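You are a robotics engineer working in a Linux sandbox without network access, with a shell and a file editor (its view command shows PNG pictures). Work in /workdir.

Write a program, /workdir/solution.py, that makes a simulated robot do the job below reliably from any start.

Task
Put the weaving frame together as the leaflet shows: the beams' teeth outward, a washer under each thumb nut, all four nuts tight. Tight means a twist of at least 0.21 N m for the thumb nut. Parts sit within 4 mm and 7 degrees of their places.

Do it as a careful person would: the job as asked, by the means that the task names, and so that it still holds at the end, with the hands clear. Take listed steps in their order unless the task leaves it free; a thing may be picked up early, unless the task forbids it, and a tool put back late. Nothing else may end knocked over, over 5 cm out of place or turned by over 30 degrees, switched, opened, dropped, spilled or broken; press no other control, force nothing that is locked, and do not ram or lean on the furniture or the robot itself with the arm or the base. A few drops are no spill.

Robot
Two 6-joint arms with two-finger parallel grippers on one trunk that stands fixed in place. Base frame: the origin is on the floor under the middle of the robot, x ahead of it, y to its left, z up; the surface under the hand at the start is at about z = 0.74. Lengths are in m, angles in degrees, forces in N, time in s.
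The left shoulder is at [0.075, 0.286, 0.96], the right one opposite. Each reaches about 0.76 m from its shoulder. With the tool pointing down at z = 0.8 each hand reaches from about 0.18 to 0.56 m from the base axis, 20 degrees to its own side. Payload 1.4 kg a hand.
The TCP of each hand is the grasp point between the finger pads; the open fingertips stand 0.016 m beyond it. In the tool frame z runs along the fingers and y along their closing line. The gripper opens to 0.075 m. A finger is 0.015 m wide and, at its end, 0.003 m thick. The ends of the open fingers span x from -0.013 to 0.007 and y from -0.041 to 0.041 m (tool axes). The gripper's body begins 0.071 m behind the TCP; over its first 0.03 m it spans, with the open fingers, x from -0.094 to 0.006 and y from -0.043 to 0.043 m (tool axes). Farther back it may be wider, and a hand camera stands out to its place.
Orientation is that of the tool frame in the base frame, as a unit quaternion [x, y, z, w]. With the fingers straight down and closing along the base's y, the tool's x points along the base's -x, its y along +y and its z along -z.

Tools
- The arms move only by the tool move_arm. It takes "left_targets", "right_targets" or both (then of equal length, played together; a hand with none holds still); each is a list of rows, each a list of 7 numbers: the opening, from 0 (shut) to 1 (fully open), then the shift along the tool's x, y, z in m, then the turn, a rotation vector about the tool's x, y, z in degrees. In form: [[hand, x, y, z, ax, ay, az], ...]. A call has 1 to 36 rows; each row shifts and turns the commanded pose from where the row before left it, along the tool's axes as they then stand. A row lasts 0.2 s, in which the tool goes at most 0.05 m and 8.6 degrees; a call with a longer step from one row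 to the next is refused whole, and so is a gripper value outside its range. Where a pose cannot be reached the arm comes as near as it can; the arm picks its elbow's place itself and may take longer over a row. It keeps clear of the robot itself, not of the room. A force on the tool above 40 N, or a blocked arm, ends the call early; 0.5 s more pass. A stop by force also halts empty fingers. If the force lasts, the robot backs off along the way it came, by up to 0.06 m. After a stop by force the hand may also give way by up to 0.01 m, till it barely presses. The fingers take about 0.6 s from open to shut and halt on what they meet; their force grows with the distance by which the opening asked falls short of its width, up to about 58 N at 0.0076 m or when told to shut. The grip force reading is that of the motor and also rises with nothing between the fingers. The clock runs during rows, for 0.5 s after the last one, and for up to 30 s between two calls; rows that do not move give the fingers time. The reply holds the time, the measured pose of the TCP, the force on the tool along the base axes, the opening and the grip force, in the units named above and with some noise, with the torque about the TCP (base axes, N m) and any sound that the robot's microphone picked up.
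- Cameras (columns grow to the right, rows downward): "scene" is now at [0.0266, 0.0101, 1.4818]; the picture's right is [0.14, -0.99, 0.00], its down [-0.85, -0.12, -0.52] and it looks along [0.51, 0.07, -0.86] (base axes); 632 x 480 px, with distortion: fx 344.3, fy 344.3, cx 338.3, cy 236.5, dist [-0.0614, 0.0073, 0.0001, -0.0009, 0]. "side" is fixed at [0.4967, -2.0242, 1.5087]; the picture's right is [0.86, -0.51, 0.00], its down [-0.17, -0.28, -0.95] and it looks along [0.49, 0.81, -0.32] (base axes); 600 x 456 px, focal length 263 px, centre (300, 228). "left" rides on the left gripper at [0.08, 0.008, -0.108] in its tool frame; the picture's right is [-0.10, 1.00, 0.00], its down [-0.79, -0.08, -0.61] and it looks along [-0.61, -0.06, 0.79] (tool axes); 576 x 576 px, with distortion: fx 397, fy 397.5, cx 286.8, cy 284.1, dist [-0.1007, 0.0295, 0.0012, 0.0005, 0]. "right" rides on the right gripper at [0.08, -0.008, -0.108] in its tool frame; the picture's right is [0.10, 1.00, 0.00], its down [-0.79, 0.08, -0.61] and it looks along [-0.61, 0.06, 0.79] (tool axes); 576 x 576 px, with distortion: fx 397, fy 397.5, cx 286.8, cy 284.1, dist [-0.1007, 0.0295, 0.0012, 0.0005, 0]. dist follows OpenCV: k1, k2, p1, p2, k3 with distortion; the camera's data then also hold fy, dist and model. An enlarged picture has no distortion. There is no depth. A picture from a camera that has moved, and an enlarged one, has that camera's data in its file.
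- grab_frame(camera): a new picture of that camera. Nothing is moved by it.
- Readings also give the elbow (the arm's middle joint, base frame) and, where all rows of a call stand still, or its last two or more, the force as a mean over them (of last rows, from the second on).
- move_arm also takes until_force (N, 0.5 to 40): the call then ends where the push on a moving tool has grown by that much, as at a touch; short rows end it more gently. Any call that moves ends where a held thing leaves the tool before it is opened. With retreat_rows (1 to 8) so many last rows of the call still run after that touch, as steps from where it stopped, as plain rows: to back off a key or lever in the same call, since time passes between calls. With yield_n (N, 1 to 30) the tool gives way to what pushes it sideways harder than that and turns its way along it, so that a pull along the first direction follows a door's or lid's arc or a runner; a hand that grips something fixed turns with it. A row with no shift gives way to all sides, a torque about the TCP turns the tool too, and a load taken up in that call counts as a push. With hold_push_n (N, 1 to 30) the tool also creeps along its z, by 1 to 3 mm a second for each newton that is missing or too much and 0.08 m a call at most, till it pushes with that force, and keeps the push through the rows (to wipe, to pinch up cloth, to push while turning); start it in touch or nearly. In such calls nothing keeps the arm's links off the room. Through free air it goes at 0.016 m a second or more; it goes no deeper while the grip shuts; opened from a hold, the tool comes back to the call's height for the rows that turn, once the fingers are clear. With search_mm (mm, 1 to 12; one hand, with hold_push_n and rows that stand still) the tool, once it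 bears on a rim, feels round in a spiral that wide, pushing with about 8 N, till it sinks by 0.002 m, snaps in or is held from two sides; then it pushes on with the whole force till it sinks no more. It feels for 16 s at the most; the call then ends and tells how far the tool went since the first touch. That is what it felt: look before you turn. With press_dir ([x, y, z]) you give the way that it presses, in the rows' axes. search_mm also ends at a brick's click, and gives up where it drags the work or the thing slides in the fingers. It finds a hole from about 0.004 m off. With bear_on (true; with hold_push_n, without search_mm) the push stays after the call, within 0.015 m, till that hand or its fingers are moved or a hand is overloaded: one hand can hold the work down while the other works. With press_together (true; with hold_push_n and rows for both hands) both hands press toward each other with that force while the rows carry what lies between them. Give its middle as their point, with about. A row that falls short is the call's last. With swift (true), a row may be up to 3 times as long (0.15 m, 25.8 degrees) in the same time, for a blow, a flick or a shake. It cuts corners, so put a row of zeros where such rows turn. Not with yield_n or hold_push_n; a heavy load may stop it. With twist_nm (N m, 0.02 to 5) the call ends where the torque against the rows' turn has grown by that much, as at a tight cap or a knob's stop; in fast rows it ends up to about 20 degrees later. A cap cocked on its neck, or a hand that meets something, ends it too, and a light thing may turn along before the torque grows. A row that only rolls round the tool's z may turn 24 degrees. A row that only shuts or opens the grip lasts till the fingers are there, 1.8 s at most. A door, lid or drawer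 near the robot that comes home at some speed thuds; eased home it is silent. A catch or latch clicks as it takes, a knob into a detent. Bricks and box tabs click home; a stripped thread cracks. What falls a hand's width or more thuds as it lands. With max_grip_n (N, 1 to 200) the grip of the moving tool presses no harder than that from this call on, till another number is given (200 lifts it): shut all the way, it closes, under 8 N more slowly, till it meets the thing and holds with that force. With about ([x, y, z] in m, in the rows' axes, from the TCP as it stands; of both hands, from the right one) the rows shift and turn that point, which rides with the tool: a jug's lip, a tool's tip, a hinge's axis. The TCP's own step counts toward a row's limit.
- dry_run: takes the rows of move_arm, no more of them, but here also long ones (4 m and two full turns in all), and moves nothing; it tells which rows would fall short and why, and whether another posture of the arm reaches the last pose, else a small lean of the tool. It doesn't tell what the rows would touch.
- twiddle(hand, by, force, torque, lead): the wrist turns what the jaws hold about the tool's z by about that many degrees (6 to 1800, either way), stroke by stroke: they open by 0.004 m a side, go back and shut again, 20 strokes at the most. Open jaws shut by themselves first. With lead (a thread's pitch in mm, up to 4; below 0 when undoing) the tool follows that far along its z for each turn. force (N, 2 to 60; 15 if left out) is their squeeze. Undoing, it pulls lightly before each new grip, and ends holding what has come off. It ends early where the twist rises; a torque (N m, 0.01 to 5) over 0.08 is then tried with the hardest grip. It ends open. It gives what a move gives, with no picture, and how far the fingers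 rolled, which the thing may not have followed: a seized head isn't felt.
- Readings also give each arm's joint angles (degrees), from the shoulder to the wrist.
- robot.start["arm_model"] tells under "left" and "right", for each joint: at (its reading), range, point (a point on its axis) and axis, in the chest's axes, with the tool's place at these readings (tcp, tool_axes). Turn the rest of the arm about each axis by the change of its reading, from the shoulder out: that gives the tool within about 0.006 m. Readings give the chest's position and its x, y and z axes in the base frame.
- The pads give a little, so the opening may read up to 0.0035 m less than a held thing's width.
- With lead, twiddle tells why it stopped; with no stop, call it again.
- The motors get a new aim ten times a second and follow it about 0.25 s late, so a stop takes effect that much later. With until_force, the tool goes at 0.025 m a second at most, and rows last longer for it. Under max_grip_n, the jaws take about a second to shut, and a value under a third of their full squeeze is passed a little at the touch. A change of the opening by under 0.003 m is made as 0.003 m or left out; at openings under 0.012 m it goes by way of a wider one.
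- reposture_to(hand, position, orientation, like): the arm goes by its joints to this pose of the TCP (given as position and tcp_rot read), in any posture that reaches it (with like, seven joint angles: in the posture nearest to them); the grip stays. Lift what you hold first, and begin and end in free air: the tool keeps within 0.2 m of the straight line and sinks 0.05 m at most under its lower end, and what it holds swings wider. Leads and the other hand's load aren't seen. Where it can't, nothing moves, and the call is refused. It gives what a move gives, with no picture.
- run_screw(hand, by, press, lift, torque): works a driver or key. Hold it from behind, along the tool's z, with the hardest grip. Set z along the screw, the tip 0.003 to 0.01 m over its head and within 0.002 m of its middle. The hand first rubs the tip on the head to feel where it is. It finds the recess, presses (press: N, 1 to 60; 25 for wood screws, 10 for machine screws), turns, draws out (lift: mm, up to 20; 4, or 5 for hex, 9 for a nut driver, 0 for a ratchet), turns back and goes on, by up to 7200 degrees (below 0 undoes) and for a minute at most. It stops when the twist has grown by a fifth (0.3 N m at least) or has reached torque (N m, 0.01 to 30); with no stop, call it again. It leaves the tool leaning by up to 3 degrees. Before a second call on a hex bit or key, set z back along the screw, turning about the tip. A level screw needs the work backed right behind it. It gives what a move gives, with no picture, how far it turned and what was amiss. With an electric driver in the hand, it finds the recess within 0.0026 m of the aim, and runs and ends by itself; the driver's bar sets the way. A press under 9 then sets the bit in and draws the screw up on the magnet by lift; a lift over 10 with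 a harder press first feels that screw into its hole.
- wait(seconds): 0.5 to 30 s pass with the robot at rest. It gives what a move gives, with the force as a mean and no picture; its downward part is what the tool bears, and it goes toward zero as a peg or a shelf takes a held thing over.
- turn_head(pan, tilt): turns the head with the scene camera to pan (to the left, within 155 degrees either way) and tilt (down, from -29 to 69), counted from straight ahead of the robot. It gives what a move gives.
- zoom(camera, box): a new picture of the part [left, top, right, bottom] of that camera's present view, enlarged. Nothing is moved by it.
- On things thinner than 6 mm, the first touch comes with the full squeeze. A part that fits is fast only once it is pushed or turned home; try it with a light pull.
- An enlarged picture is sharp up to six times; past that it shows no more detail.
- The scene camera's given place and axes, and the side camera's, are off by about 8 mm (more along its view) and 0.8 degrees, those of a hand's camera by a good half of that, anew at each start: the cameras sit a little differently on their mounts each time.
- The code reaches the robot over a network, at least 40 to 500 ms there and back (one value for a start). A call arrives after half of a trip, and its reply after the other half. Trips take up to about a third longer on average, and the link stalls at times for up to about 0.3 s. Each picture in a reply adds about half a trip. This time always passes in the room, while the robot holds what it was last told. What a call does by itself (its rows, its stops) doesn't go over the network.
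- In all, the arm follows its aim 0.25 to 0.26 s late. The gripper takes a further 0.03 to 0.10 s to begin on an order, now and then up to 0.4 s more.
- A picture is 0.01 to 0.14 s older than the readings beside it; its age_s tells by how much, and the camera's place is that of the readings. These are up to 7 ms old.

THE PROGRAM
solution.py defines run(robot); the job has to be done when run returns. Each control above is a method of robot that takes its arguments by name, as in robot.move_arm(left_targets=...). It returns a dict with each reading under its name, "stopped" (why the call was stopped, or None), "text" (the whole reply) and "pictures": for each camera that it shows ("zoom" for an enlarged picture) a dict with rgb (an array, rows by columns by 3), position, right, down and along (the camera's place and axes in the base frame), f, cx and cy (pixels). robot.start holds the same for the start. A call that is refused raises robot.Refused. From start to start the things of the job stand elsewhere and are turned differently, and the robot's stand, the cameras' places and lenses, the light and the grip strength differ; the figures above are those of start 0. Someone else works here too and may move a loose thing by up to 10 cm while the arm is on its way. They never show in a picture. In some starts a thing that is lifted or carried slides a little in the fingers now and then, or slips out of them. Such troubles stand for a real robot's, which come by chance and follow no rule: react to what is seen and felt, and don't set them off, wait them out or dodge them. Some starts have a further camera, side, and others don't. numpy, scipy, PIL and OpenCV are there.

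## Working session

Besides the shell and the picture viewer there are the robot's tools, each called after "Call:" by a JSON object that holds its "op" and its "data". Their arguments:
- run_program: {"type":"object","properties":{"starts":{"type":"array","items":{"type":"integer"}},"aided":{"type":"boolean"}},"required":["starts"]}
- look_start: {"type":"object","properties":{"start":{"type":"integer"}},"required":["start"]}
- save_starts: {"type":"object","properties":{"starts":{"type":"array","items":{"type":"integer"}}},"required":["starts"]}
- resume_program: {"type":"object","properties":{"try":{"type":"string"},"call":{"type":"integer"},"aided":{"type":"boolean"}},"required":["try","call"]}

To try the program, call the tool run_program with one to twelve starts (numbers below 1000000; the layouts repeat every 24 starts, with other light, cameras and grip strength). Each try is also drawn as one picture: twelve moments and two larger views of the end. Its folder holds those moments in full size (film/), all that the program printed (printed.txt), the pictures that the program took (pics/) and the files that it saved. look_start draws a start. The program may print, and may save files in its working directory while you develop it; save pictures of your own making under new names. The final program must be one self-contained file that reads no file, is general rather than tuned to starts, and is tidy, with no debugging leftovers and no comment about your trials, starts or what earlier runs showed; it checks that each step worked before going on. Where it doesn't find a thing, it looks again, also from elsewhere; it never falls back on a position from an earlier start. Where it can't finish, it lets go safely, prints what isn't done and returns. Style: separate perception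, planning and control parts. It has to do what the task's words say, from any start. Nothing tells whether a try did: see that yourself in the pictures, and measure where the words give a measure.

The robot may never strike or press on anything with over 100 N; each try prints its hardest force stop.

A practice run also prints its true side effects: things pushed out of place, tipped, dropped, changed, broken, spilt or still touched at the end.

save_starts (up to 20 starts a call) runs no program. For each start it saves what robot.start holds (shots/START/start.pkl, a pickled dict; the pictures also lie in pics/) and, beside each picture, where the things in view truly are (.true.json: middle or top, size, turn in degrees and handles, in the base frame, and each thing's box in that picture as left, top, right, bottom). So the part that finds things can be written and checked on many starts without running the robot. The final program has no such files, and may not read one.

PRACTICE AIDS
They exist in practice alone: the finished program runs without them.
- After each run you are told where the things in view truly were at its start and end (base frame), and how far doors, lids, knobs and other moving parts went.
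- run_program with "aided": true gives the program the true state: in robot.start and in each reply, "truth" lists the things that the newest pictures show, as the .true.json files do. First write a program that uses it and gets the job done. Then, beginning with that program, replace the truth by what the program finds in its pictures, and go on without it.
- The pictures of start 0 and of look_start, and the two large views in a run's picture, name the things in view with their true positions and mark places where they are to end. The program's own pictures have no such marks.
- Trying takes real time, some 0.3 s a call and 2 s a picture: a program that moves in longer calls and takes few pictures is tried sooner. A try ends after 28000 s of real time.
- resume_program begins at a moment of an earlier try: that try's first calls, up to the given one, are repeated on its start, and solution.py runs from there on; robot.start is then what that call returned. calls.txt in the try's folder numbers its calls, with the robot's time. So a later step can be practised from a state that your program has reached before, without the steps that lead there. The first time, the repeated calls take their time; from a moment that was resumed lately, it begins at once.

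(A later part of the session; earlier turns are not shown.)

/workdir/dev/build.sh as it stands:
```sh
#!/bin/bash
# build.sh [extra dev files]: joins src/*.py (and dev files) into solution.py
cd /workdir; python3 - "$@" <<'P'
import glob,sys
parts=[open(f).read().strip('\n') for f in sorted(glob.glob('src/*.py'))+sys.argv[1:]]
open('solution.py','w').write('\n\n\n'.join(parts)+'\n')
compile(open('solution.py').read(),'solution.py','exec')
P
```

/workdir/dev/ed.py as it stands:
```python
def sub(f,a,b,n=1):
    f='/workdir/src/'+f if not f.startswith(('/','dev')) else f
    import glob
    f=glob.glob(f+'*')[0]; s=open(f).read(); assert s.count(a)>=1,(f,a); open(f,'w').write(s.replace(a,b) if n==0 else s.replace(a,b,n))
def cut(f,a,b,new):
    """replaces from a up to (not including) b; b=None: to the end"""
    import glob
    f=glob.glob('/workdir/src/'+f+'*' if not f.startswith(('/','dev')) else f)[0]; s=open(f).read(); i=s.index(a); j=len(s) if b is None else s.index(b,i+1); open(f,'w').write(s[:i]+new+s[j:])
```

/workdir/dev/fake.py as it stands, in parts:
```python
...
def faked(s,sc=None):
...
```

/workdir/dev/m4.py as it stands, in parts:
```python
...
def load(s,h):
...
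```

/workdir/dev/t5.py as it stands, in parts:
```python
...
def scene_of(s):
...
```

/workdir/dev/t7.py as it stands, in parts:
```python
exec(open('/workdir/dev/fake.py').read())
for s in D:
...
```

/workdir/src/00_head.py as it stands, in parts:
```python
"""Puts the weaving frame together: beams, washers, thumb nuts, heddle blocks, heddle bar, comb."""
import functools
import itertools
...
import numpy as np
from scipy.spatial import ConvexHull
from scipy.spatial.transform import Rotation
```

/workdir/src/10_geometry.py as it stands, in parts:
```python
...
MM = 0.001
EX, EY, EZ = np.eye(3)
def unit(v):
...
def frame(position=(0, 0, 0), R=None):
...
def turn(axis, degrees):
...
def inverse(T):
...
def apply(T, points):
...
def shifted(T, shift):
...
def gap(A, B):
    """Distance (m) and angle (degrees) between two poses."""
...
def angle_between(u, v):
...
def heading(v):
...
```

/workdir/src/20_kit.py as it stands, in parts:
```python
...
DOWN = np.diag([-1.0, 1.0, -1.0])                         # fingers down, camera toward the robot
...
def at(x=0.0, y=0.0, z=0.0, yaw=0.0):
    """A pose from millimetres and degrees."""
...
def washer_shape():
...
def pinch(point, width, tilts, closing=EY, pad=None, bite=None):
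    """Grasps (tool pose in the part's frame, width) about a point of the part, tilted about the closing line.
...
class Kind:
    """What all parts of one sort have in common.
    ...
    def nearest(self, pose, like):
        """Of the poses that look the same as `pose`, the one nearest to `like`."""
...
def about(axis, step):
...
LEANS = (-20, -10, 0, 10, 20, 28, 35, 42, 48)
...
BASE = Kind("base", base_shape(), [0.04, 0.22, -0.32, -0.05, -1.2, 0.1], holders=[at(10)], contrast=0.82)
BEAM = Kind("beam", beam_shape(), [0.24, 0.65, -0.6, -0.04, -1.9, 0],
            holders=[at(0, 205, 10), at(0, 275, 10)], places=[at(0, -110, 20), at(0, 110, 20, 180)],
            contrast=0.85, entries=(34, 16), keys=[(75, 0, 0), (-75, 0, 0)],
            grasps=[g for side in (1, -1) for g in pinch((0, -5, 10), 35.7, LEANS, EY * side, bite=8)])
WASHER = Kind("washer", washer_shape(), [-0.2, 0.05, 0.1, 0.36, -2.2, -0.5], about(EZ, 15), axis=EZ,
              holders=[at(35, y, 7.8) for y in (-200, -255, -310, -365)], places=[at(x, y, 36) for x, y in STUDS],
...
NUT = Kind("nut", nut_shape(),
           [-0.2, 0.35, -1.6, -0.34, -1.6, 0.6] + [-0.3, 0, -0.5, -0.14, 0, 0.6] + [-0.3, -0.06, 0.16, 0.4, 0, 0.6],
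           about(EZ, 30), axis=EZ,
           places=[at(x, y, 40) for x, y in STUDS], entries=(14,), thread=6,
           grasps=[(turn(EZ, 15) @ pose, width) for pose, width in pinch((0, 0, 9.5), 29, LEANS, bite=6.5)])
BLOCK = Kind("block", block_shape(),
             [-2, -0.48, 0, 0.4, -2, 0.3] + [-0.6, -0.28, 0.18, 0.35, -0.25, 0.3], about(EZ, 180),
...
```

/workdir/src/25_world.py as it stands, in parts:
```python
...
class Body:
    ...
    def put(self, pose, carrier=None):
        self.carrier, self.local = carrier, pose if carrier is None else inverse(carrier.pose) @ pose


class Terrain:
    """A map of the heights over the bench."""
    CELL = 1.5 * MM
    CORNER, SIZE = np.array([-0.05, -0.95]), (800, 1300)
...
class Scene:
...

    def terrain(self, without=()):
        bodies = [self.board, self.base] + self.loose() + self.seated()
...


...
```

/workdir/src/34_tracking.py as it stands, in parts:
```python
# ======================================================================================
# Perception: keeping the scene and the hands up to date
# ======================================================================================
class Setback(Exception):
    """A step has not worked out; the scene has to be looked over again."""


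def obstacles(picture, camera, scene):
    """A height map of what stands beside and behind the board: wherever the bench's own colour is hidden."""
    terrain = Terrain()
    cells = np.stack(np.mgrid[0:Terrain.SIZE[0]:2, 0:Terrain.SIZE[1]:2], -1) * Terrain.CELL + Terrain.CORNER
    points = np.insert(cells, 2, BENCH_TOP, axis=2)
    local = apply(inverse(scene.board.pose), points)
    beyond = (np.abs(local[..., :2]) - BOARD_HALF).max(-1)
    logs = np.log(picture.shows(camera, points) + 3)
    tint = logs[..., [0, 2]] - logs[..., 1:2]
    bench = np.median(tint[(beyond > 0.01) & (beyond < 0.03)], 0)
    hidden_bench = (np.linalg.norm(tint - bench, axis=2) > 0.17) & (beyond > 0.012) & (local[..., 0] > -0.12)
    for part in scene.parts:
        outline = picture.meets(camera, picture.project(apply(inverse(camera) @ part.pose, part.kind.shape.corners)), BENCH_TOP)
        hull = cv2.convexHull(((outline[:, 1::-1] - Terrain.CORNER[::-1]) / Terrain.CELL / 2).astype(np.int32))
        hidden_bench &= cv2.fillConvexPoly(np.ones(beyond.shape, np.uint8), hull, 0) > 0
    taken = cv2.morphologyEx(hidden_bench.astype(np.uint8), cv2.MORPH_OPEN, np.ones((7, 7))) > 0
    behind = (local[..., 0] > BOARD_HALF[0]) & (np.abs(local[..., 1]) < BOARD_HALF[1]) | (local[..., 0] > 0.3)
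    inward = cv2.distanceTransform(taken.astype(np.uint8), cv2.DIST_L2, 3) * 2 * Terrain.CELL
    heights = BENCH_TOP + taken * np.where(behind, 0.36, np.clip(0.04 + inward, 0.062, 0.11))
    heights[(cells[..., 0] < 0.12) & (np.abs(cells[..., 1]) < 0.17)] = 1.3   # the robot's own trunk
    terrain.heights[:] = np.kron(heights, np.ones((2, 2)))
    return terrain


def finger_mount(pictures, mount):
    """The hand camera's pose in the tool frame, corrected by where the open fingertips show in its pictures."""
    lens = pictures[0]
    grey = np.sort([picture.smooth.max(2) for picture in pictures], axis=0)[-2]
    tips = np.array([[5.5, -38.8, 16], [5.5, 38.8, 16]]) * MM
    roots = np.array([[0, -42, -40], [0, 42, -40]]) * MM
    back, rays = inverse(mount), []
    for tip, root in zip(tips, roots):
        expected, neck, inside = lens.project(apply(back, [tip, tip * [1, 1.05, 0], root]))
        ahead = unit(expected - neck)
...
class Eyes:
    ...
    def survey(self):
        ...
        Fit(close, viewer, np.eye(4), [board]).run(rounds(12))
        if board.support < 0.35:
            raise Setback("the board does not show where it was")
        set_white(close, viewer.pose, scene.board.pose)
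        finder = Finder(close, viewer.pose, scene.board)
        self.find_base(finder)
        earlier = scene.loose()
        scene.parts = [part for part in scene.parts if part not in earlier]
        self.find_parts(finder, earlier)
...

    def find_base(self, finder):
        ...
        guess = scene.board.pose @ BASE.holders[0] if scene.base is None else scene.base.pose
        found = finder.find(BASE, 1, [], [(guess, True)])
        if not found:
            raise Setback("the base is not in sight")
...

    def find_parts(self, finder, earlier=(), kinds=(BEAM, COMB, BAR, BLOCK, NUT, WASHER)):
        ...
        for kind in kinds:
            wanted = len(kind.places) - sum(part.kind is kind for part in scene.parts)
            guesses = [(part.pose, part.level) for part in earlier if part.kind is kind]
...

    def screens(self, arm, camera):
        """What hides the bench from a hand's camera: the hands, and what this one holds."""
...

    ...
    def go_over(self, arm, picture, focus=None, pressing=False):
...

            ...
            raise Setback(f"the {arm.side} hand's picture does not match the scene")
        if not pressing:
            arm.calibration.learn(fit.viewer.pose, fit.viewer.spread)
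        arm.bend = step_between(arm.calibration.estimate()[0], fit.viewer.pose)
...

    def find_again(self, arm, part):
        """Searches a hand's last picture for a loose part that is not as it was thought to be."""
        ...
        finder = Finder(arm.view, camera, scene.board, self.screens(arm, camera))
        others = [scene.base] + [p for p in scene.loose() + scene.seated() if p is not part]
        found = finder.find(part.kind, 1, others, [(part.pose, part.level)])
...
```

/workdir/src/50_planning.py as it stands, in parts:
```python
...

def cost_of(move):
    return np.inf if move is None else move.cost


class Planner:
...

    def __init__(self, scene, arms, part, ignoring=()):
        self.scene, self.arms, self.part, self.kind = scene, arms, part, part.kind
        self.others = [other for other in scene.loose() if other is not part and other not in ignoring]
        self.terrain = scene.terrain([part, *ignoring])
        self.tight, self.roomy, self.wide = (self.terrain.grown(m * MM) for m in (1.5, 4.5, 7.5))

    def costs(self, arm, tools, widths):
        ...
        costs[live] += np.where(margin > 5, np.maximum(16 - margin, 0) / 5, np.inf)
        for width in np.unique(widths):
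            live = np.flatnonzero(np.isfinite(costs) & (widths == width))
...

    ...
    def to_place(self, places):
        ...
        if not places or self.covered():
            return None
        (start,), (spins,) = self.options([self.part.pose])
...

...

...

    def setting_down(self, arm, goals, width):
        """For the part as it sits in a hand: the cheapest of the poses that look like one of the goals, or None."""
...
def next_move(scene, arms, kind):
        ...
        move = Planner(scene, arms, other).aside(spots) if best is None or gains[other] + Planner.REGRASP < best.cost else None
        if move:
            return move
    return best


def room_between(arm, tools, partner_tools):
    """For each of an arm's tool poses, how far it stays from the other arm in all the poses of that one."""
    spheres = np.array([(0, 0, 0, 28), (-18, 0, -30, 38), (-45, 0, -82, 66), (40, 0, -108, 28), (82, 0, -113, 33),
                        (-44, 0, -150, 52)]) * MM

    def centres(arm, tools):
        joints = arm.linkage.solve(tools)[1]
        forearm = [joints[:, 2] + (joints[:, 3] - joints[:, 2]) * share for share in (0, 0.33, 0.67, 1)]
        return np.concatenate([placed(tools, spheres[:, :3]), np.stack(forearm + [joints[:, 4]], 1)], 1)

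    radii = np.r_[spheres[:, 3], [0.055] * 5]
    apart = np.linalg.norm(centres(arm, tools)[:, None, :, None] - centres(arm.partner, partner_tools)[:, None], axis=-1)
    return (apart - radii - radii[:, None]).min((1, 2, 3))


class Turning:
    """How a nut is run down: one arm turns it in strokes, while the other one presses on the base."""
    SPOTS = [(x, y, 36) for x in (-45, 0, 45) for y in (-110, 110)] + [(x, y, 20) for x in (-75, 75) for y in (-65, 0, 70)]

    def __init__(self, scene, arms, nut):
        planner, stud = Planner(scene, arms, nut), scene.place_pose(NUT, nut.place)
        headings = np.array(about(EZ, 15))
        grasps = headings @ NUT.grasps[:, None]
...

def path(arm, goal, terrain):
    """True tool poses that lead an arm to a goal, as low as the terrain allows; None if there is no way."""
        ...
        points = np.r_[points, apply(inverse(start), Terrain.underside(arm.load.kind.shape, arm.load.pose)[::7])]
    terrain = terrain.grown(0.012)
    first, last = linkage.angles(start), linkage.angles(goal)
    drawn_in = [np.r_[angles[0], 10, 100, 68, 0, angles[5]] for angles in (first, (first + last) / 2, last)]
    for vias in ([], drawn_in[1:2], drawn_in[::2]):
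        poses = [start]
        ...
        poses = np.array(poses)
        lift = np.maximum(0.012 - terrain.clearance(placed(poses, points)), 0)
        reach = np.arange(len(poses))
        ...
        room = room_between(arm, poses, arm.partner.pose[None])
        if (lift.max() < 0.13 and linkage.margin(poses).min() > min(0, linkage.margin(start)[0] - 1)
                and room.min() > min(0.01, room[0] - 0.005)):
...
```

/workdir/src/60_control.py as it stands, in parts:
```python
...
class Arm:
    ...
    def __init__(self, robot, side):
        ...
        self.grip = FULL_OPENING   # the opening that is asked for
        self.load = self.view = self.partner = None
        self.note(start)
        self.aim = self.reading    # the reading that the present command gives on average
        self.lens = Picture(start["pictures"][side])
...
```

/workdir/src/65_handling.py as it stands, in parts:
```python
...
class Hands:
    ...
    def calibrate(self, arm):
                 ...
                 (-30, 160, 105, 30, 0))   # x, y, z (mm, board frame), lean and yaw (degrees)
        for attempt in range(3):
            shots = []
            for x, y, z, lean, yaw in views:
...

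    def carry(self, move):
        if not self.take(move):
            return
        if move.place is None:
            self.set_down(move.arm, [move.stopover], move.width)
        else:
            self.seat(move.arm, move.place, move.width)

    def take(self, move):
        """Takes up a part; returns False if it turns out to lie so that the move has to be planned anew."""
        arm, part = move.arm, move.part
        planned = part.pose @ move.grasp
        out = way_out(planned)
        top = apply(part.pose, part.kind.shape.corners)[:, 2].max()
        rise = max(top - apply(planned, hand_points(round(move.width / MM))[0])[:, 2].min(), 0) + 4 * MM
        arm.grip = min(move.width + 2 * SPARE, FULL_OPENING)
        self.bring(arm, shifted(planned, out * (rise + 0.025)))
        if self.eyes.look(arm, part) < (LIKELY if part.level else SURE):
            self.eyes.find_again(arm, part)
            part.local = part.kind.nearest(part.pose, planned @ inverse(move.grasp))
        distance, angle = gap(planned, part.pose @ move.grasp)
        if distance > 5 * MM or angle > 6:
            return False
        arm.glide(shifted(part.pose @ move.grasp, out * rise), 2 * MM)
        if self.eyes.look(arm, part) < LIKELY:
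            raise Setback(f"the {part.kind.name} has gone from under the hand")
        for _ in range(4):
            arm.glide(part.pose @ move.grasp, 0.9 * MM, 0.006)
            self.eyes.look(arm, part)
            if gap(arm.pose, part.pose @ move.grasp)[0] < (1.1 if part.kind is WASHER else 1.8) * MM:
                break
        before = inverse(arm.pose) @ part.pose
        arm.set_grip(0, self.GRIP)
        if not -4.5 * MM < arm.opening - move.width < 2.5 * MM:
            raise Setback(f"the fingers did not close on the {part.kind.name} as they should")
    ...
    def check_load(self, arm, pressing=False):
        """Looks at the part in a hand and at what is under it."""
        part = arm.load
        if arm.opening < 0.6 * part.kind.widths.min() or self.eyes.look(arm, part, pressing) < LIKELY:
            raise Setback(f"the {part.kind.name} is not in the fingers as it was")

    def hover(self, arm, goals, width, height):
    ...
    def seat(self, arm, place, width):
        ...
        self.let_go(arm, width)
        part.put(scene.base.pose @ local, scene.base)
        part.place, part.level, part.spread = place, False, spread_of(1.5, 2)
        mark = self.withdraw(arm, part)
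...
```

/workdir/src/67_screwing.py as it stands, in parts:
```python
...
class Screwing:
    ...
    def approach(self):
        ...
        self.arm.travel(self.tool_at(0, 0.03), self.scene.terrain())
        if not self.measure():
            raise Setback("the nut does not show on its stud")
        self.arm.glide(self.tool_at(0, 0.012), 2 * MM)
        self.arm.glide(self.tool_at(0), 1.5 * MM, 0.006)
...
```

View /workdir/pics/s.png

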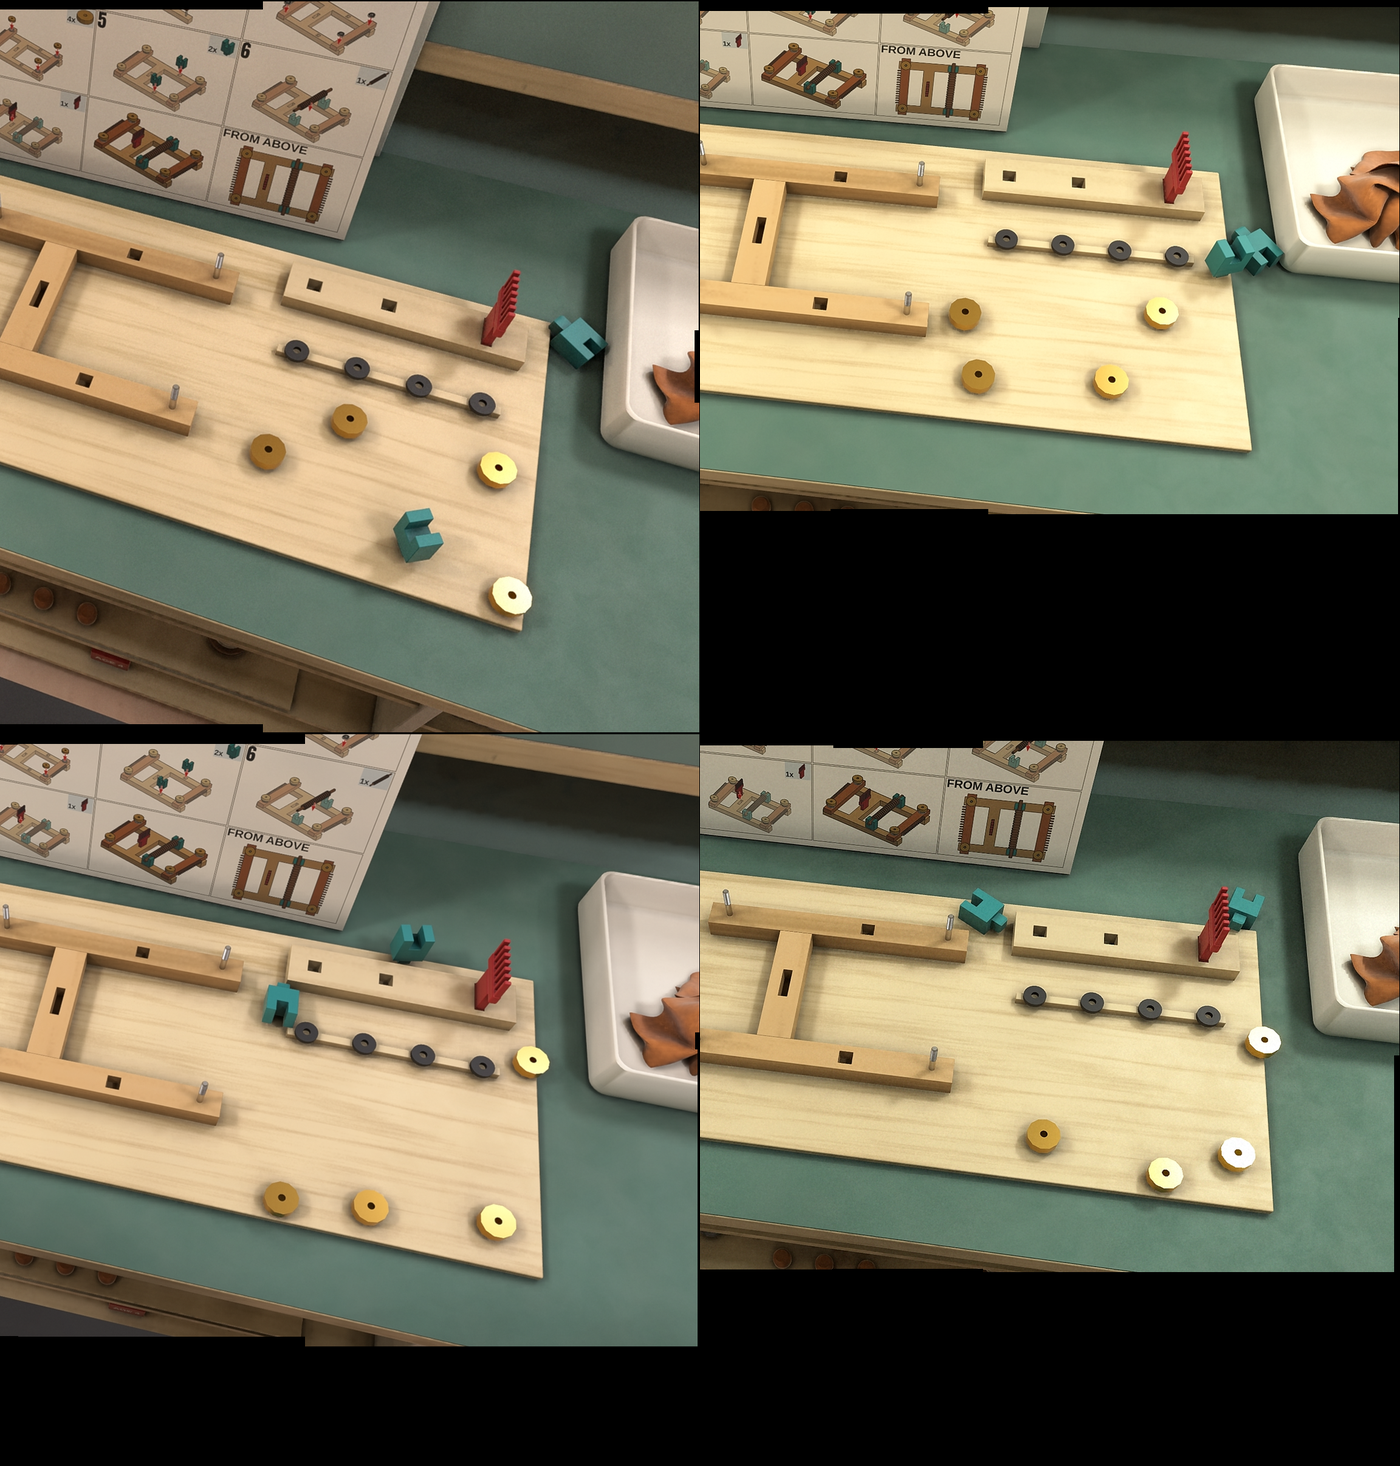

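```bash
cd /workdir && cat > /tmp/v.py <<'E'
exec(open('/workdir/dev/t5.py').read().split("if __name__")[0])
for s in D:
    sc,arms=scene_of(s); B=inverse(sc.board.pose)
    print(s,np.round(sc.board.pose[:2,3],2),'B',[ (np.round(apply(B,p.middle)*1000).astype(int).tolist(), 'xyz'[np.abs(p.pose[2,:3]).argmax()]+('' if p.level else '~')) for p in sc.loose(BLOCK)],'N',[np.round(apply(B,p.middle)[:2]*1000).astype(int).tolist() for p in sc.loose(NUT)])
arm=arms[1]
for r in (.5,.54,.57,.6,.62,.64,.66,.68):
    for z in (.755,):
        row=[]
        for roll in (0,45,90,135,180):
            ok=[l for l in range(0,70) if arm.linkage.margin(frame((.075+r,-.286,z),(turn(EY,-l)@turn(EZ,roll))[:3,:3]@DOWN))[0]>5]
            row.append(ok[0] if ok else None)
        print(r,z,row)
E
python3 /tmp/v.py
```

```text
0 [0.51 0.07] B [([-102, -353, 23], 'z'), ([62, -194, 18], 'y~')] N [[-142, -177], [-128, -233], [-15, -273], [-130, -296]]
1 [0.51 0.17] B [([-118, -325, 23], 'z'), ([139, -438, 4], 'x~')] N [[-74, -198], [-21, -258], [-26, -384], [-135, -405]]
3 [0.51 0.12] B [([28, -408, 23], 'z'), ([61, -443, 1], 'x')] N [[-117, -179], [-54, -164], [-108, -297], [-31, -346]]
4 [0.46 0.07] B [([150, -289, 23], 'z'), ([63, -172, 12], 'x~')] N [[-139, -194], [-129, -270], [51, -410], [-118, -377]]
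6 [0.51 0.12] B [([110, -270, 27], 'z'), ([-29, -235, 23], 'z')] N [[-87, -165], [28, -429], [-15, -350], [-136, -373]]
7 [0.51 0.12] B [([129, -145, 10], 'x'), ([172, -403, 4], 'x~')] N [[-115, -216], [13, -415], [-109, -386], [-138, -323]]
8 [0.41 0.17] B [([-131, -184, 23], 'z'), ([57, -293, 18], 'y~')] N [[-142, -265], [-125, -332], [-8, -344], [-81, -429]]
10 [0.51 0.02] B [([-7, -415, 23], 'z'), ([70, -276, 23], 'z')] N [[-83, -185], [50, -413], [-86, -400], [-129, -262]]
26 [0.41 0.02] B [([18, -404, 23], 'z'), ([99, -411, 23], 'z')] N [[-35, -209], [-4, -162], [-107, -388], [-126, -310]]
29 [0.46 0.17] B [([-68, -378, 23], 'z'), ([104, -161, 23], 'z')] N [[-114, -289], [-93, -220], [-12, -319], [-127, -161]]
33 [0.51 0.07] B [([-93, -324, 23], 'z'), ([-16, -158, 23], 'z')] N [[-49, -216], [-109, -264], [3, -413], [-128, -407]]
35 [0.46 0.02] B [([110, -200, 27], 'z'), ([-27, -304, 23], 'z')] N [[-37, -223], [-144, -237], [-12, -368], [-112, -337]]
0.5 0.755 [9, 7, 0, None, None]
0.54 0.755 [19, 16, 9, None, None]
0.57 0.755 [26, 23, 16, None, None]
0.6 0.755 [33, 31, 24, None, None]
0.62 0.755 [38, 36, 29, None, None]
0.64 0.755 [44, 41, 35, None, None]
0.66 0.755 [49, 47, 41, None, None]
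0.68 0.755 [56, 54, 48, None, None]
```

```bash
cd /workdir && cat > /tmp/v.py <<'E'
exec(open('/workdir/dev/t5.py').read().split("if __name__")[0])
def tools_for(p,yaws,slants,leans=range(-55,56,5),long=False):
    out=[]
    T=p.pose; c=apply(T,[0,0,.028 if not long else .024]); ax=2 if long else [1,0][int(abs(T[2,1])>.7)]
    d=unit(T[:3,ax]*[1,1,0]); top=apply(T,p.kind.shape.corners)[:,2].max()
    for sgn in (1,-1):
      for y in yaws:
        for sl in slants:
          for g,w in pinch((0,0,0),0,leans,bite=6):
            M=frame(c,np.c_[np.cross(d*sgn,EZ),d*sgn,EZ])@turn(EZ,y)@turn(EX,sl)@g
            out.append((M,((46 if long else [20,30][ax==1])*math.cos(math.radians(y))+ (14 if not long else 20)*abs(math.sin(math.radians(y)))*1.5+10*abs(math.sin(math.radians(sl))))//2*2*MM,(sgn,y,sl,round(angle_between(M[:3,2],-EZ)))))
    return out
for s in (1,3,7,4,0,8):
    sc,arms=scene_of(s)
    for p in sc.loose(BLOCK):
        if abs(p.pose[2,2])>.7: continue
        for ign in ((),sc.loose()):
            P=Planner(sc,arms,p,ign); res=[]
            for name,kw in dict(plain=dict(yaws=[0],slants=[0]),long=dict(yaws=[0],slants=[0],long=True),yaw=dict(yaws=[-35,-20,20,35],slants=[0]),lyaw=dict(yaws=[-15,15],slants=[0],long=True),slant=dict(yaws=[-35,-20,0,20,35],slants=[-20,-10,10,20])).items():
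                t=tools_for(p,**kw); c=P.costs(arms[1],np.array([x[0] for x in t]),np.array([x[1] for x in t])); res.append(f'{name} {c.min():.1f} {t[c.argmin()][2] if np.isfinite(c.min()) else ""}')
            top=p.middle.copy(); top[2]=apply(p.pose,p.kind.shape.corners)[:,2].max()-.002
            t=[frame(top)@turn(EZ,a)@turn(EX,sl)@g for a in range(0,360,15) for sl in (-25,-12,0,12,25) for g,_ in pinch((0,0,0),0,range(-30,56,5),bite=.1)]
            c=P.costs(arms[1],np.array(t),np.zeros(len(t))); res.append(f'press {c.min():.1f} {angle_between(t[c.argmin()][:3,2],-EZ):.0f}')
            print(s,np.round(p.middle,3),len(ign),*res,sep=' | ')
E
python3 /tmp/v.py
```

```text
1 | [ 0.65 -0.27  0.75] | 0 | plain inf  | long inf  | yaw inf  | lyaw inf  | slant inf  | press 1.6 35
1 | [ 0.65 -0.27  0.75] | 14 | plain inf  | long inf  | yaw inf  | lyaw inf  | slant inf  | press 1.6 35
3 | [ 0.57 -0.32  0.75] | 0 | plain inf  | long 6.1 (-1, 0, 0, 40) | yaw inf  | lyaw 0.8 (-1, -15, 0, 25) | slant inf  | press 0.5 20
3 | [ 0.57 -0.32  0.75] | 14 | plain inf  | long 3.5 (-1, 0, 0, 40) | yaw inf  | lyaw 0.8 (-1, -15, 0, 25) | slant inf  | press 0.4 15
7 | [ 0.64 -0.03  0.76] | 0 | plain inf  | long inf  | yaw 3.7 (1, -20, 0, 45) | lyaw inf  | slant inf  | press 2.8 45
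7 | [ 0.64 -0.03  0.76] | 14 | plain inf  | long inf  | yaw 3.7 (1, -20, 0, 45) | lyaw inf  | slant inf  | press 2.8 45
7 | [ 0.68 -0.28  0.75] | 0 | plain inf  | long inf  | yaw inf  | lyaw inf  | slant inf  | press 3.4 37
7 | [ 0.68 -0.28  0.75] | 14 | plain 3.2 (1, 0, 0, 40) | long inf  | yaw 2.5 (1, 20, 0, 40) | lyaw inf  | slant 2.7 (1, 0, 10, 41) | press 2.4 40
4 | [ 0.52 -0.1   0.76] | 0 | plain 0.3 (-1, 0, 0, 15) | long inf  | yaw 0.3 (-1, 20, 0, 15) | lyaw 4.0 (-1, 15, 0, 20) | slant 0.6 (-1, 0, 10, 14) | press 0.4 15
4 | [ 0.52 -0.1   0.76] | 14 | plain 0.3 (-1, 0, 0, 15) | long inf  | yaw 0.3 (-1, -20, 0, 15) | lyaw 4.0 (-1, 15, 0, 20) | slant 0.6 (-1, -20, 10, 14) | press 0.4 15
0 | [ 0.57 -0.12  0.77] | 0 | plain 0.8 (1, 0, 0, 25) | long inf  | yaw 0.8 (1, -20, 0, 25) | lyaw inf  | slant 1.0 (1, -20, 10, 22) | press 0.9 16
0 | [ 0.57 -0.12  0.77] | 14 | plain 0.8 (1, 0, 0, 25) | long inf  | yaw 0.8 (1, -20, 0, 25) | lyaw inf  | slant 1.0 (1, -35, 10, 22) | press 0.9 16
8 | [ 0.47 -0.12  0.77] | 0 | plain 0.0 (1, 0, 0, 0) | long 3.3 (1, 0, 0, 35) | yaw 0.0 (1, 20, 0, 0) | lyaw inf  | slant 0.5 (1, 35, -10, 10) | press 0.0 0
8 | [ 0.47 -0.12  0.77] | 14 | plain 0.0 (1, 0, 0, 0) | long 3.1 (1, 0, 0, 35) | yaw 0.0 (1, -35, 0, 0) | lyaw inf  | slant 0.5 (1, -35, 10, 10) | press 0.0 0
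```

```bash
cd /workdir && cat > /tmp/v.py <<'E'
exec(open('/workdir/dev/fake.py').read())
src=open('/workdir/src/50_planning.py').read(); src=src[src.index('def path('):].replace("        if (lift.max()","        INFO.append((len(vias),round(lift.max(),3),round(linkage.margin(poses).min(),1),round(linkage.margin(start)[0],1),round(room.min(),3),int(lift.argmax()),len(lift),np.round(poses[lift.argmax()][:3,3],2)))\n        if (lift.max()").replace("    return None","    print(INFO[-3:],start[:3,3],goal[:3,3],first,last); return None")
INFO=[]; exec(src)
t=open('/workdir/dev/t7.py').read().split('\n',1)[1]; exec(t)
E
python3 /tmp/v.py 4 & python3 /tmp/v.py 8; wait
```

```text
[(0, np.float64(0.21), np.float64(-24.8), np.float64(19.7), np.float64(0.211), 18, 19, array([0.49, 0.28, 1.05])), (1, np.float64(0.21), np.float64(-29.3), np.float64(19.7), np.float64(0.211), 25, 26, array([0.49, 0.28, 1.05])), (2, np.float64(0.307), np.float64(-47.5), np.float64(19.7), np.float64(0.174), 12, 44, array([0.22, 0.03, 1.25]))] [ 0.27 -0.09  0.79] [0.49 0.28 0.84] [-66.39  54.11  69.23  56.66   0.    51.23] [-6.1  49.3  65.87 64.83 -0.   38.9 ]
8 beL0>0(0) beL10>s(7) beL10>1(0) waL10>1(0) waL28>0(2) waR0>3(0) waR20>s(9) waL0>2(0) nuL0>0(0) SETBACK the left hand has no free way sim 291s 181 calls, cpu 7s
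[(0, np.float64(0.171), np.float64(1.3), np.float64(24.4), np.float64(0.433), 3, 7, array([ 0.58, -0.13,  1.01])), (1, np.float64(0.167), np.float64(2.1), np.float64(24.4), np.float64(0.44), 27, 28, array([ 0.61, -0.22,  1.01])), (2, np.float64(0.167), np.float64(2.1), np.float64(24.4), np.float64(0.432), 33, 34, array([ 0.61, -0.22,  1.01]))] [ 0.54 -0.04  0.84] [ 0.61 -0.22  0.84] [27.17 44.75 78.61 21.94  4.82 -6.91] [ 7.98 46.13 76.21 22.71  2.1  -3.01]
4 beL28>0(2) beL0>s(14) beR0>s(7) beL20>1(1) waR28>1(2) waR0>s(7) waL10>0(0) waR10>3(0) waR35>2(3) nuL20>0(1) nuR28>1(2) nuR0>3(0) nuR35>2(3) Tl90 Tr120 Tl120 Tr90 blR35>0(5) SETBACK the right hand has no free way sim 826s 428 calls, cpu 14s
```

```bash
cd /workdir && cat > /tmp/e.py <<'E'
import sys; sys.path.insert(0,'/workdir/dev')
from ed import *
# world
sub('25','''        self.carrier, self.local = carrier, pose if carrier is None else inverse(carrier.pose) @ pose
''','''        self.carrier, self.local = carrier, pose if carrier is None else inverse(carrier.pose) @ pose

    def set_loose(self):
        self.put(self.pose)
        self.place, self.tight = None, False
''')
sub('25','''    def terrain(self, without=()):''','''    def missing(self, kind):
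        return len(kind.places) - sum(part.kind is kind for part in self.parts)

    def seat(self, part):
        """Counts a part as seated if it is seen to sit in a vacant place; returns whether it does."""
        kind = part.kind
        for place in self.vacant(kind):
            sideways, heights, angle = offset_from(kind, part.pose, self.place_pose(kind, place))
            if sideways < 2.5 * MM and -2.5 * MM < heights.min() and heights.max() < kind.thread + 2.5 * MM and angle < 5:
                seen = inverse(self.base.pose) @ kind.nearest(part.pose, self.place_pose(kind, place))
                height = kind.places[place][2, 3] + np.clip(heights.max(), 0, kind.thread)
                flats = inverse(self.base.pose) @ part.pose if kind is NUT else seen
                part.carrier, part.local = self.base, at(*seen[:2, 3] / MM, height / MM, heading(flats[:3, 0]))
                part.place, part.level = place, False
                return True
        return False

    def terrain(self, without=()):''')
# path margins
sub('50','''    terrain = terrain.grown(0.012)
    first, last''','''    first, last''')
sub('50','''    for vias in ([], drawn_in[1:2], drawn_in[::2]):''','''    for widened, vias in itertools.product(map(terrain.grown, (0.012, 0.006)), ([], drawn_in[1:2], drawn_in[::2])):''')
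sub('50','0.012 - terrain.clearance(placed(poses, points))','0.012 - widened.clearance(placed(poses, points))')
# slides
sub('50','''def cost_of(move):''','''class Slide:
    """One straight slide of a part over the top, under the shut fingertips; `touch` is in the part's frame."""

    def __init__(self, arm, part, touch, shift):
        self.arm, self.part, self.touch, self.shift = arm, part, touch, shift


def cost_of(move):''')
sub('50','''    def __init__(self, scene, arms, part, ignoring=()):''','''    def __init__(self, scene, arms, part, ignoring=(), adding=()):''')
sub('50','scene.terrain([part, *ignoring])','scene.terrain([part, *ignoring]).with_bodies(adding)')
sub('50','''        for width in np.unique(widths):''','''        for miss in arm.misses:
            alike = np.einsum("nij,ij->n", tools[:, :3, :3], miss[:3, :3]) > 2.98
            costs += 2.0 * (alike & (np.linalg.norm(tools[:, :3, 3] - miss[:3, 3], axis=1) < 0.06))
        for width in np.unique(widths):''')
sub('50','''    def setting_down(self''','''    def sliding(self):
        """The first leg of a slide toward where the part can be taken, or None.

        A part swivels under the fingertips, so it may pass where it seems a little too wide.
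        """
        part, cell = self.part, 0.01
        shifts = level_grid(np.eye(4), 20 * cell, 20 * cell, cell)
        swept = Terrain.underside(self.kind.shape, part.pose)[::5] + shifts[:, :, None]
        drops = self.terrain.grown(-6 * MM).clearance(swept)
        effort = 0.25 + 1.0 * (self.terrain.clearance(swept) < -2 * MM) + 0.3 * (self.wide.clearance(swept) < -2 * MM)
        effort[(drops < -3 * MM) | (shifts[..., 0] + part.middle[0] < self.scene.board.pose[0, 3] - 0.13)] = np.inf
        taking, tried = np.full(effort.shape, np.inf), np.isfinite(effort) & (np.indices(effort.shape) % 2 == 0).all(0)
        ends = [shifted(part.pose, shift - EZ * max(drop, 0)) for shift, drop in zip(shifts[tried], drops[tried])]
        taking[tried] = 2 * self.options(ends)[0].min((1, 2)) if ends else np.inf
        left = taking
        for _ in range(50):
            left = np.minimum(taking, minimum_filter(left, 3) + effort)
        legs = []
        for end in np.argwhere(np.isfinite(left)):
            length = np.linalg.norm(end - 20)
            if 1.5 < length < 13:
                passed = np.round(np.linspace((20, 20), end, 2 * int(length))[2:]).astype(int)
                legs.append((left[tuple(end)] + 0.7 * length * effort[tuple(passed.T)].mean(), shifts[tuple(end)]))
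        top = np.r_[part.middle[:2], Terrain().with_bodies([part]).height(part.middle)]
        tools = frame(top) @ np.array([spin @ turn(EX, slant) @ touch for spin in about(EZ, 15) for slant in (-22, 0, 22)
                                       for touch, _ in pinch((0, 0, 0), 0, LEANS, bite=0.1)])
        for total, shift in sorted(legs, key=lambda leg: leg[0])[:40]:
            costs = np.array([np.max([self.costs(arm, frame(shift * share) @ tools, np.zeros(len(tools)))
                                      for share in (0, 0.33, 0.67, 1)], 0) for arm in self.arms])
            if np.isfinite(total + costs.min()) and not self.covered():
                arm, best = np.unravel_index(costs.argmin(), costs.shape)
                return Slide(self.arms[arm], part, inverse(part.pose) @ tools[best], shift)
        return None

    def setting_down(self''')
sub('50','''        if move:
            return move
    return best
''','''        if move:
            return move
    return best


def first_of(moves):
    return next(filter(None, moves), None)


def fetching(scene, arms, parts):
    """A slide that brings one of some parts, which no hand can take where it lies, toward where it can."""
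    planners = (Planner(scene, arms, part) for part in parts)
    return first_of(planner.sliding() for planner in planners if not np.isfinite(planner.options([planner.part.pose])[0]).any())


def making_room(scene, arms):
    """A move for a loose block or nut that lies where the beams and nuts are going to shut it in, or None."""
    coming = [Body(kind, scene.place_pose(kind, place)) for kind in (BEAM, NUT) for place in scene.vacant(kind)]
    spots = np.array([body.middle for body in coming])
    for part in scene.loose(BLOCK) + scene.loose(NUT):
        if np.linalg.norm(spots - part.middle, axis=1).min() < 0.085:
            now = Planner(scene, arms, part)
            before, after = (planner.options([part.pose])[0].min() for planner in (now, Planner(scene, arms, part, (), coming)))
            if after > min(before + 3, 99) and (move := now.aside(spots) or now.sliding()):
                return move
    return None
''')
sub('00','from scipy.spatial import ConvexHull','from scipy.ndimage import minimum_filter\nfrom scipy.spatial import ConvexHull')
sub('60','''        self.load = self.view = self.partner = None
''','''        self.load = self.view = self.partner = None
        self.misses = []           # poses at which something has gone wrong
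''')
# handling
cut('65','    def carry(self, move):','    def take(self','''    def carry(self, move):
        if isinstance(move, Slide):
            self.slide(move)
        elif self.take(move):
            if move.place is None:
                self.set_down(move.arm, [move.stopover], move.width)
            else:
                self.seat(move.arm, move.place, move.width)

    def come_over(self, arm, part, local, rise):
        """Brings a hand over a part and looks; returns whether that lies as it was planned for."""
        planned = part.pose
        self.bring(arm, shifted(planned @ local, rise))
        if self.eyes.look(arm, part) < (LIKELY if part.level else SURE):
            self.eyes.find_again(arm, part)
            part.local = part.kind.nearest(part.pose, planned)
        distance, angle = gap(planned @ local, part.pose @ local)
        return distance < 5 * MM and angle < 6 and not self.scene.seat(part)

    def slide(self, move):
        arm, part = move.arm, move.part
        arm.grip = 0.0
        if not self.come_over(arm, part, move.touch, EZ * 0.03):
            return
        touching = part.pose @ move.touch
        arm.glide(shifted(touching, EZ * 5 * MM), 1.5 * MM)
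        arm.press(shifted(touching, -EZ * 5 * MM))
        arm.press(shifted(touching, move.shift - EZ * 5 * MM), 0.004)
        arm.glide(shifted(arm.pose, EZ * 0.04), step=0.008)
        part.put(shifted(part.pose, move.shift))
        self.eyes.look(arm)
        self.eyes.find_again(arm, part)

''')
cut('65',"        self.bring(arm, shifted(planned, out * (rise + 0.025)))","        arm.glide(shifted(part.pose @ move.grasp, out * rise), 2 * MM)",'''        if not self.come_over(arm, part, move.grasp, out * (rise + 0.025)):
            return False
''')
cut('65',"        part.put(scene.base.pose @ local, scene.base)\n",None,'''        part.put(scene.base.pose @ local)
        part.level, part.spread = False, spread_of(1.5, 2)
        if self.withdraw(arm, part) < LIKELY or not scene.seat(part):
            raise Setback(f"the {kind.name} does not sit in its place")

    def put_away(self, arm):
        """Sets a hand's load down on a free spot, without counting on how it sits in the fingers."""
        part = arm.load
        arm.glide(shifted(arm.pose, EZ * 0.04), step=0.006)
        planner = Planner(self.scene, self.arms, part)
        spots = planner.stopovers(part.middle[:2])[0]
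        goal = planner.setting_down(arm, spots, arm.opening) if spots else None
        if goal is not None:
            with contextlib.suppress(Setback):
                self.bring(arm, shifted(goal, EZ * 0.025) @ inverse(part.local))
        lowest = np.r_[Terrain.underside(part.kind.shape, part.pose), apply(arm.pose, hand_points(0)[0])]
        arm.press(shifted(arm.pose, -EZ * (planner.terrain.clearance(lowest) - MM)), 0.003)

    def clear(self):
        """Empties both hands, lifts them off whatever they touch, and parks them."""
        for arm in self.arms:
            if arm.load is not None:
                if arm.opening > 0.6 * arm.load.kind.widths.min():
                    self.put_away(arm)
                self.let_go(arm, arm.opening)
            elif 3 * MM < arm.opening > arm.grip:
                arm.set_grip(arm.opening + 2 * SPARE)
            if arm.pose[2, 3] < BOARD_TOP + 0.08:
                arm.glide(shifted(arm.pose, way_out(arm.pose) * 0.045), step=0.008)
        for arm in sorted(self.arms, key=lambda arm: -arm.linkage.angles(arm.pose)[0] * np.sign(arm.linkage.swivel[1])):
            self.park(arm)

    def search(self):
        """Looks over the bench with the hands' cameras, until no part is missing."""
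        scene = self.scene
        for y, x in itertools.product((-380, -230, -80, 80, 230, 380, -500, 500), (70, -70)):
            if not any(scene.missing(kind) for kind in STEPS):
                return
            spot = apply(scene.board.pose, np.array([x, y, 0]) * MM)
            arm = min(self.arms, key=lambda arm: np.linalg.norm(spot - arm.linkage.swivel))
            out = (spot - arm.linkage.swivel) * [1, 1, 0]
            axes = turn(EZ, heading(out)) @ turn(EY, -np.interp(np.linalg.norm(out), (0.35, 0.65), (-10, 25)))
            spot = arm.linkage.swivel * [1, 1, 0] + unit(out) * min(np.linalg.norm(out) - 0.06, 0.5) + EZ * (BOARD_TOP + 0.13)
            with contextlib.suppress(Setback):
                self.bring(arm, frame(spot, axes[:3, :3] @ DOWN))
                self.eyes.look(arm)
                self.eyes.find_parts(self.eyes.finder(arm))
''')
sub('00','import functools','import contextlib\nimport functools')
sub('65','''        part = arm.load
        part.put(part.pose)
        arm.load = None
''','''        arm.load.set_loose()
        arm.load = None
''')
sub('65','''        for attempt in range(3):
            shots = []''','''        arm.calibration = Calibration(arm.linkage)
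        arm.calibration.follow(arm.reading)
        arm.grip = FULL_OPENING
        for attempt in range(3):
            shots = []''')
sub('67','''        if not self.measure():
            raise''','''        if not self.measure():
            self.nut.set_loose()
            raise''')
# tracking
sub('34','''        if board.support < 0.35:
            raise''','''        if board.support < 0.35:
            scene.board = None
            raise''')
sub('34','''        earlier = scene.loose()
        scene.parts''','''        for part in scene.seated(BLOCK) + scene.seated(BAR) + scene.seated(COMB):   # nothing holds these down
            part.set_loose()
        earlier = scene.loose()
        scene.parts''')
cut('34','        found = finder.find(BASE, 1, [], [(guess, True)])','        if not found:','''        finder.take_in(scene.seated())
        mark, base = finder.judge(BASE, guess, True, 2)
        found = [base] if mark > SURE else finder.find(BASE, 1, [], [(guess, True)])
''')
cut('34','            wanted = len(kind.places)','    def screens(','''            guesses = [(scene.place_pose(kind, place) @ at(z=kind.thread / MM), True) for place in scene.vacant(kind)]
            guesses += [(part.pose, part.level) for part in earlier if part.kind is kind]
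            guesses += [(scene.board.pose @ holder, True) for holder in kind.holders]
            if scene.missing(kind):
                for part in finder.find(kind, scene.missing(kind), [scene.base] + scene.parts, guesses):
                    scene.parts.append(part)
                    scene.seat(part)

''')
cut('34','''    def find_again(self''','''        others = ''','''    def finder(self, arm):
        """A finder for a hand's last picture."""
        camera = arm.pose @ arm.mount
        return Finder(arm.view, camera, self.scene.board, self.screens(arm, camera))

    def find_again(self, arm, part):
        """Searches a hand's last picture for a loose part that is not as it was thought to be."""
        scene, finder = self.scene, self.finder(arm)
''')
sub('34','''        if not pressing:
            arm.calibration.learn''','''        if fit.things[1].count > 120 and fit.things[1].presence < 0.4:
            raise Setback("the base is not where it was")
        if not pressing:
            arm.calibration.learn''')
sub('20','''Kind("washer", washer_shape(), [-0.2, 0.05, 0.1, 0.36, -2.2, -0.5],''','''Kind("washer", washer_shape(), [-0.2, 0.05, 0.1, 0.36, -2.2, -0.5] + [-0.4, 0.3, -0.1, 0.6, -4, -1.6],
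             ''')
open('/workdir/src/70_job.py','w').write('''# ======================================================================================
# The job
# ======================================================================================
class Job:
    """Works through the leaflet's steps; after a setback it starts again from what it then sees."""
    MOST_SETBACKS = 16
    MOST_STALLS = 6    # setbacks in a row with nothing done between them
    MOST_MOVES = 12    # for one place

    def __init__(self, robot):
        self.robot, self.scene = robot, Scene()
        self.arms = [Arm(robot, side) for side in ("left", "right")]
        self.arms[0].partner, self.arms[1].partner = self.arms[::-1]
        self.eyes = Eyes(robot, self.scene)
        self.hands = Hands(self.scene, self.arms, self.eyes)
        self.calibrated = False

    def to_do(self):
        """What is left, in the leaflet's order: a kind for each vacant place, and each nut that is not tight."""
        left = []
        for kind in STEPS:
            left += [kind] * len(self.scene.vacant(kind))
            left += [nut for nut in self.scene.seated(NUT) if kind is NUT and not nut.tight]
        return left

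    def look_over(self):
        """Takes the hands out of the way and finds everything afresh."""
        self.hands.clear()
        if self.scene.board is None:
            self.eyes.find_board()
            self.calibrated = False
        self.eyes.survey()
        for arm in () if self.calibrated else self.arms:
            self.hands.calibrate(arm)
        self.calibrated = True

    def fill(self, kind):
        """Fills one of a kind's places."""
        scene, arms, vacant = self.scene, self.arms, self.scene.vacant(kind)
        if not scene.loose(kind):
            self.hands.search()
        for _ in range(self.MOST_MOVES):
            if scene.vacant(kind) != vacant:
                return
            move = (kind is BEAM and making_room(scene, arms) or next_move(scene, arms, kind)
                    or fetching(scene, arms, scene.loose(kind) + scene.loose()))
            if move is None:
                raise Setback(f"no {kind.name} can be taken to its place")
            self.hands.carry(move)
        raise Setback(f"no {kind.name} gets to its place")

    def work(self):
        """Goes on until a look over the finished frame shows nothing left to do."""
        stalls = 0
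        for _ in range(self.MOST_SETBACKS):
            try:
                self.look_over()
                if not self.to_do():
                    return
                while self.to_do():
                    step = self.to_do()[0]
                    if isinstance(step, Kind):
                        self.fill(step)
                    else:
                        Screwing(self.hands, step).run()
                    stalls = 0
            except (Setback, self.robot.Refused) as setback:
                print(f"Looking again: {setback}.")
                for arm in self.arms:
                    arm.misses.append(arm.pose)
                stalls += 1
                self.calibrated &= stalls != 3
                if stalls == self.MOST_STALLS:
                    return

    def report(self):
        left = [f"a {step.name} is not in its place" if isinstance(step, Kind) else "a nut is not tight"
                for step in self.to_do()]
        print("Not done: " + "; ".join(left) + "." if left else "The weaving frame is put together.")


def run(robot):
    job = Job(robot)
    try:
        job.work()
    finally:
        with contextlib.suppress(Setback, robot.Refused):
            job.hands.clear()
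        job.report()
''')
open('/workdir/dev/t7.py','w').write('''exec(open('/workdir/dev/fake.py').read())
out=[]
_c=Hands.carry
def _c2(self,m):
    p=m.part
    if isinstance(m,Slide): out.append(f"{p.kind.name[:2]}{m.arm.side[0].upper()}{angle_between((p.pose@m.touch)[:3,2],-EZ):.0f}SLIDE{np.round(m.shift[:2]*100).astype(int)}")
    else: out.append(f"{p.kind.name[:2]}{m.arm.side[0].upper()}{angle_between((p.pose@m.grasp)[:3,2],-EZ):.0f}>{'s' if m.place is None else m.place}({m.cost:.0f})")
    _c(self,m)
Hands.carry=_c2
_r=Screwing.run
def _r2(self): out.append(f'T{self.arm.side[0]}{self.plan.span}'); _r(self)
Screwing.run=_r2
def _fa(self,arm,part):
    d=self.scene.terrain([part]).grown(-.003).clearance(Terrain.underside(part.kind.shape,part.pose))
    if d>0: part.put(shifted(part.pose,-EZ*d))
Eyes.find_again=_fa
def whole(s,sc=None):
    h,r=faked(s,sc); j=Job(r); j.scene,j.arms,j.eyes,j.hands=h.scene,h.arms,h.eyes,h; out.clear(); t0=time.time()
    try:
        h.clear()
        while j.to_do():
            st=j.to_do()[0]
            j.fill(st) if isinstance(st,Kind) else Screwing(h,st).run()
        h.clear()
    except Setback as e: out.append(f'SETBACK {e}')
    print(s,*out,f'sim {r.t:.0f}s cpu {time.time()-t0:.0f}s',*r.warn,flush=True)
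if __name__=='__main__':
  for s in D:
    if not any(a.isdigit() for a in sys.argv) or str(s) in sys.argv: whole(s)
''')
E
python3 /tmp/e.py && dev/build.sh && dev/all7
```

```text
0 beL0>s(8) waR0>s(9) blR31>s(4) waR35>2(5) nuR35>1(4) Tl90 Tl120 Tr120 Tr60 blR45>0(7) blR24>1(1) baL28>0(2) coR48>0(7) sim 1029s cpu 13s
1 beL10>s(9) waL35>1(5) waR0>s(7) nuR0>s(6) Tl90 Tr30 Tl120 Tr90 blL35>0(3) blR35SLIDE[-9  0] blR20SLIDE[-4 -2] blR7>s(13) blR35>1(6) baL20>0(1) coR28>s(9) coL0>0(0) sim 1112s cpu 15s
3 beL0>s(10) waL35>0(5) waR0>s(11) waL35>1(4) waR20>s(7) nuL42>1(4) nuR48>2(7) Tl90 Tr60 Tr120 Tl120 blR0>s(10) blL35>0(3) blR20SLIDE[-6 -2] blR45>s(12) blL0>1(0) baL20>0(1) coR28>s(9) coL0>0(0) sim 1121s cpu 16s
4 beL0>s(14) beR0>s(7) waR0>s(7) Tl90 Tr120 Tl120 Tr90 blR35>0(5) blR41>s(10) blL0>1(0) baL10>0(1) coR42>0(5) sim 1006s cpu 13s
6 beL0>s(9) waL35>0(5) waR0>s(11) waL35>1(4) waR20>s(8) nuR29>1(4) nuR48>2(7) Tl90 Tr60 Tl120 Tr120 blL35>0(4) blR35>1(3) baL20>0(1) coR28>s(9) coL0>0(0) sim 1043s cpu 13s
7 blR48SLIDE[-6 -2] blR35SLIDE[-6  2] blR24>s(5) beL10>s(16) beL10>s(9) waL35>0(5) waR0>s(11) waL35>1(4) waR20>s(7) nuL42>1(4) nuR48>2(7) Tl90 Tl120 Tr120 Tr60 blR0>s(22) blR45>s(15) blL35>0(3) coR28>s(4) blR38>s(19) blR35>1(6) baL20>0(1) coL45>0(5) sim 1216s cpu 19s
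8 beL10>s(7) waR20>s(9) nuR6>2(5) Tl120 Tr60 Tr120 Tl120 blL0>0(0) blL46>1(3) baL0>0(0) coR0>s(6) coL0>0(0) sim 970s cpu 13s
10 beL42>0(6) beL0>s(8) waR0>s(9) nuL42>0(5) Tr60 Tl120 Tr120 Tl90 blR45>0(5) blR24>1(1) baL28>0(3) coR42>0(4) sim 977s cpu 12s
26 beL10>s(7) waR35>0(5) nuR42>0(4) Tr120 Tr120 Tl120 Tl120 blR24>0(1) blR0>1(0) baL10>0(0) coR20>0(1) sim 894s cpu 11s
29 beL0>s(8) waR0>s(6) Tl120 Tl120 Tr120 Tr60 blL35>0(3) blR35>1(3) baL0>0(0) coR20>s(7) coL0>0(0) sim 1024s cpu 13s
33 blR12>s(2) beL10>s(7) waR0>s(9) waR35>2(5) nuR35>1(4) nuR42>2(4) Tl90 Tr120 Tl120 Tr60 blR45>0(7) blR24>1(1) baL20>0(2) coR48>0(7) sim 1001s cpu 13s
35 beL35>0(4) beL0>s(7) waR0>s(7) Tr120 Tl90 Tr90 Tl120 blR35>0(3) blR24>1(1) baL20>0(1) coR28>0(3) sim 963s cpu 12s
```

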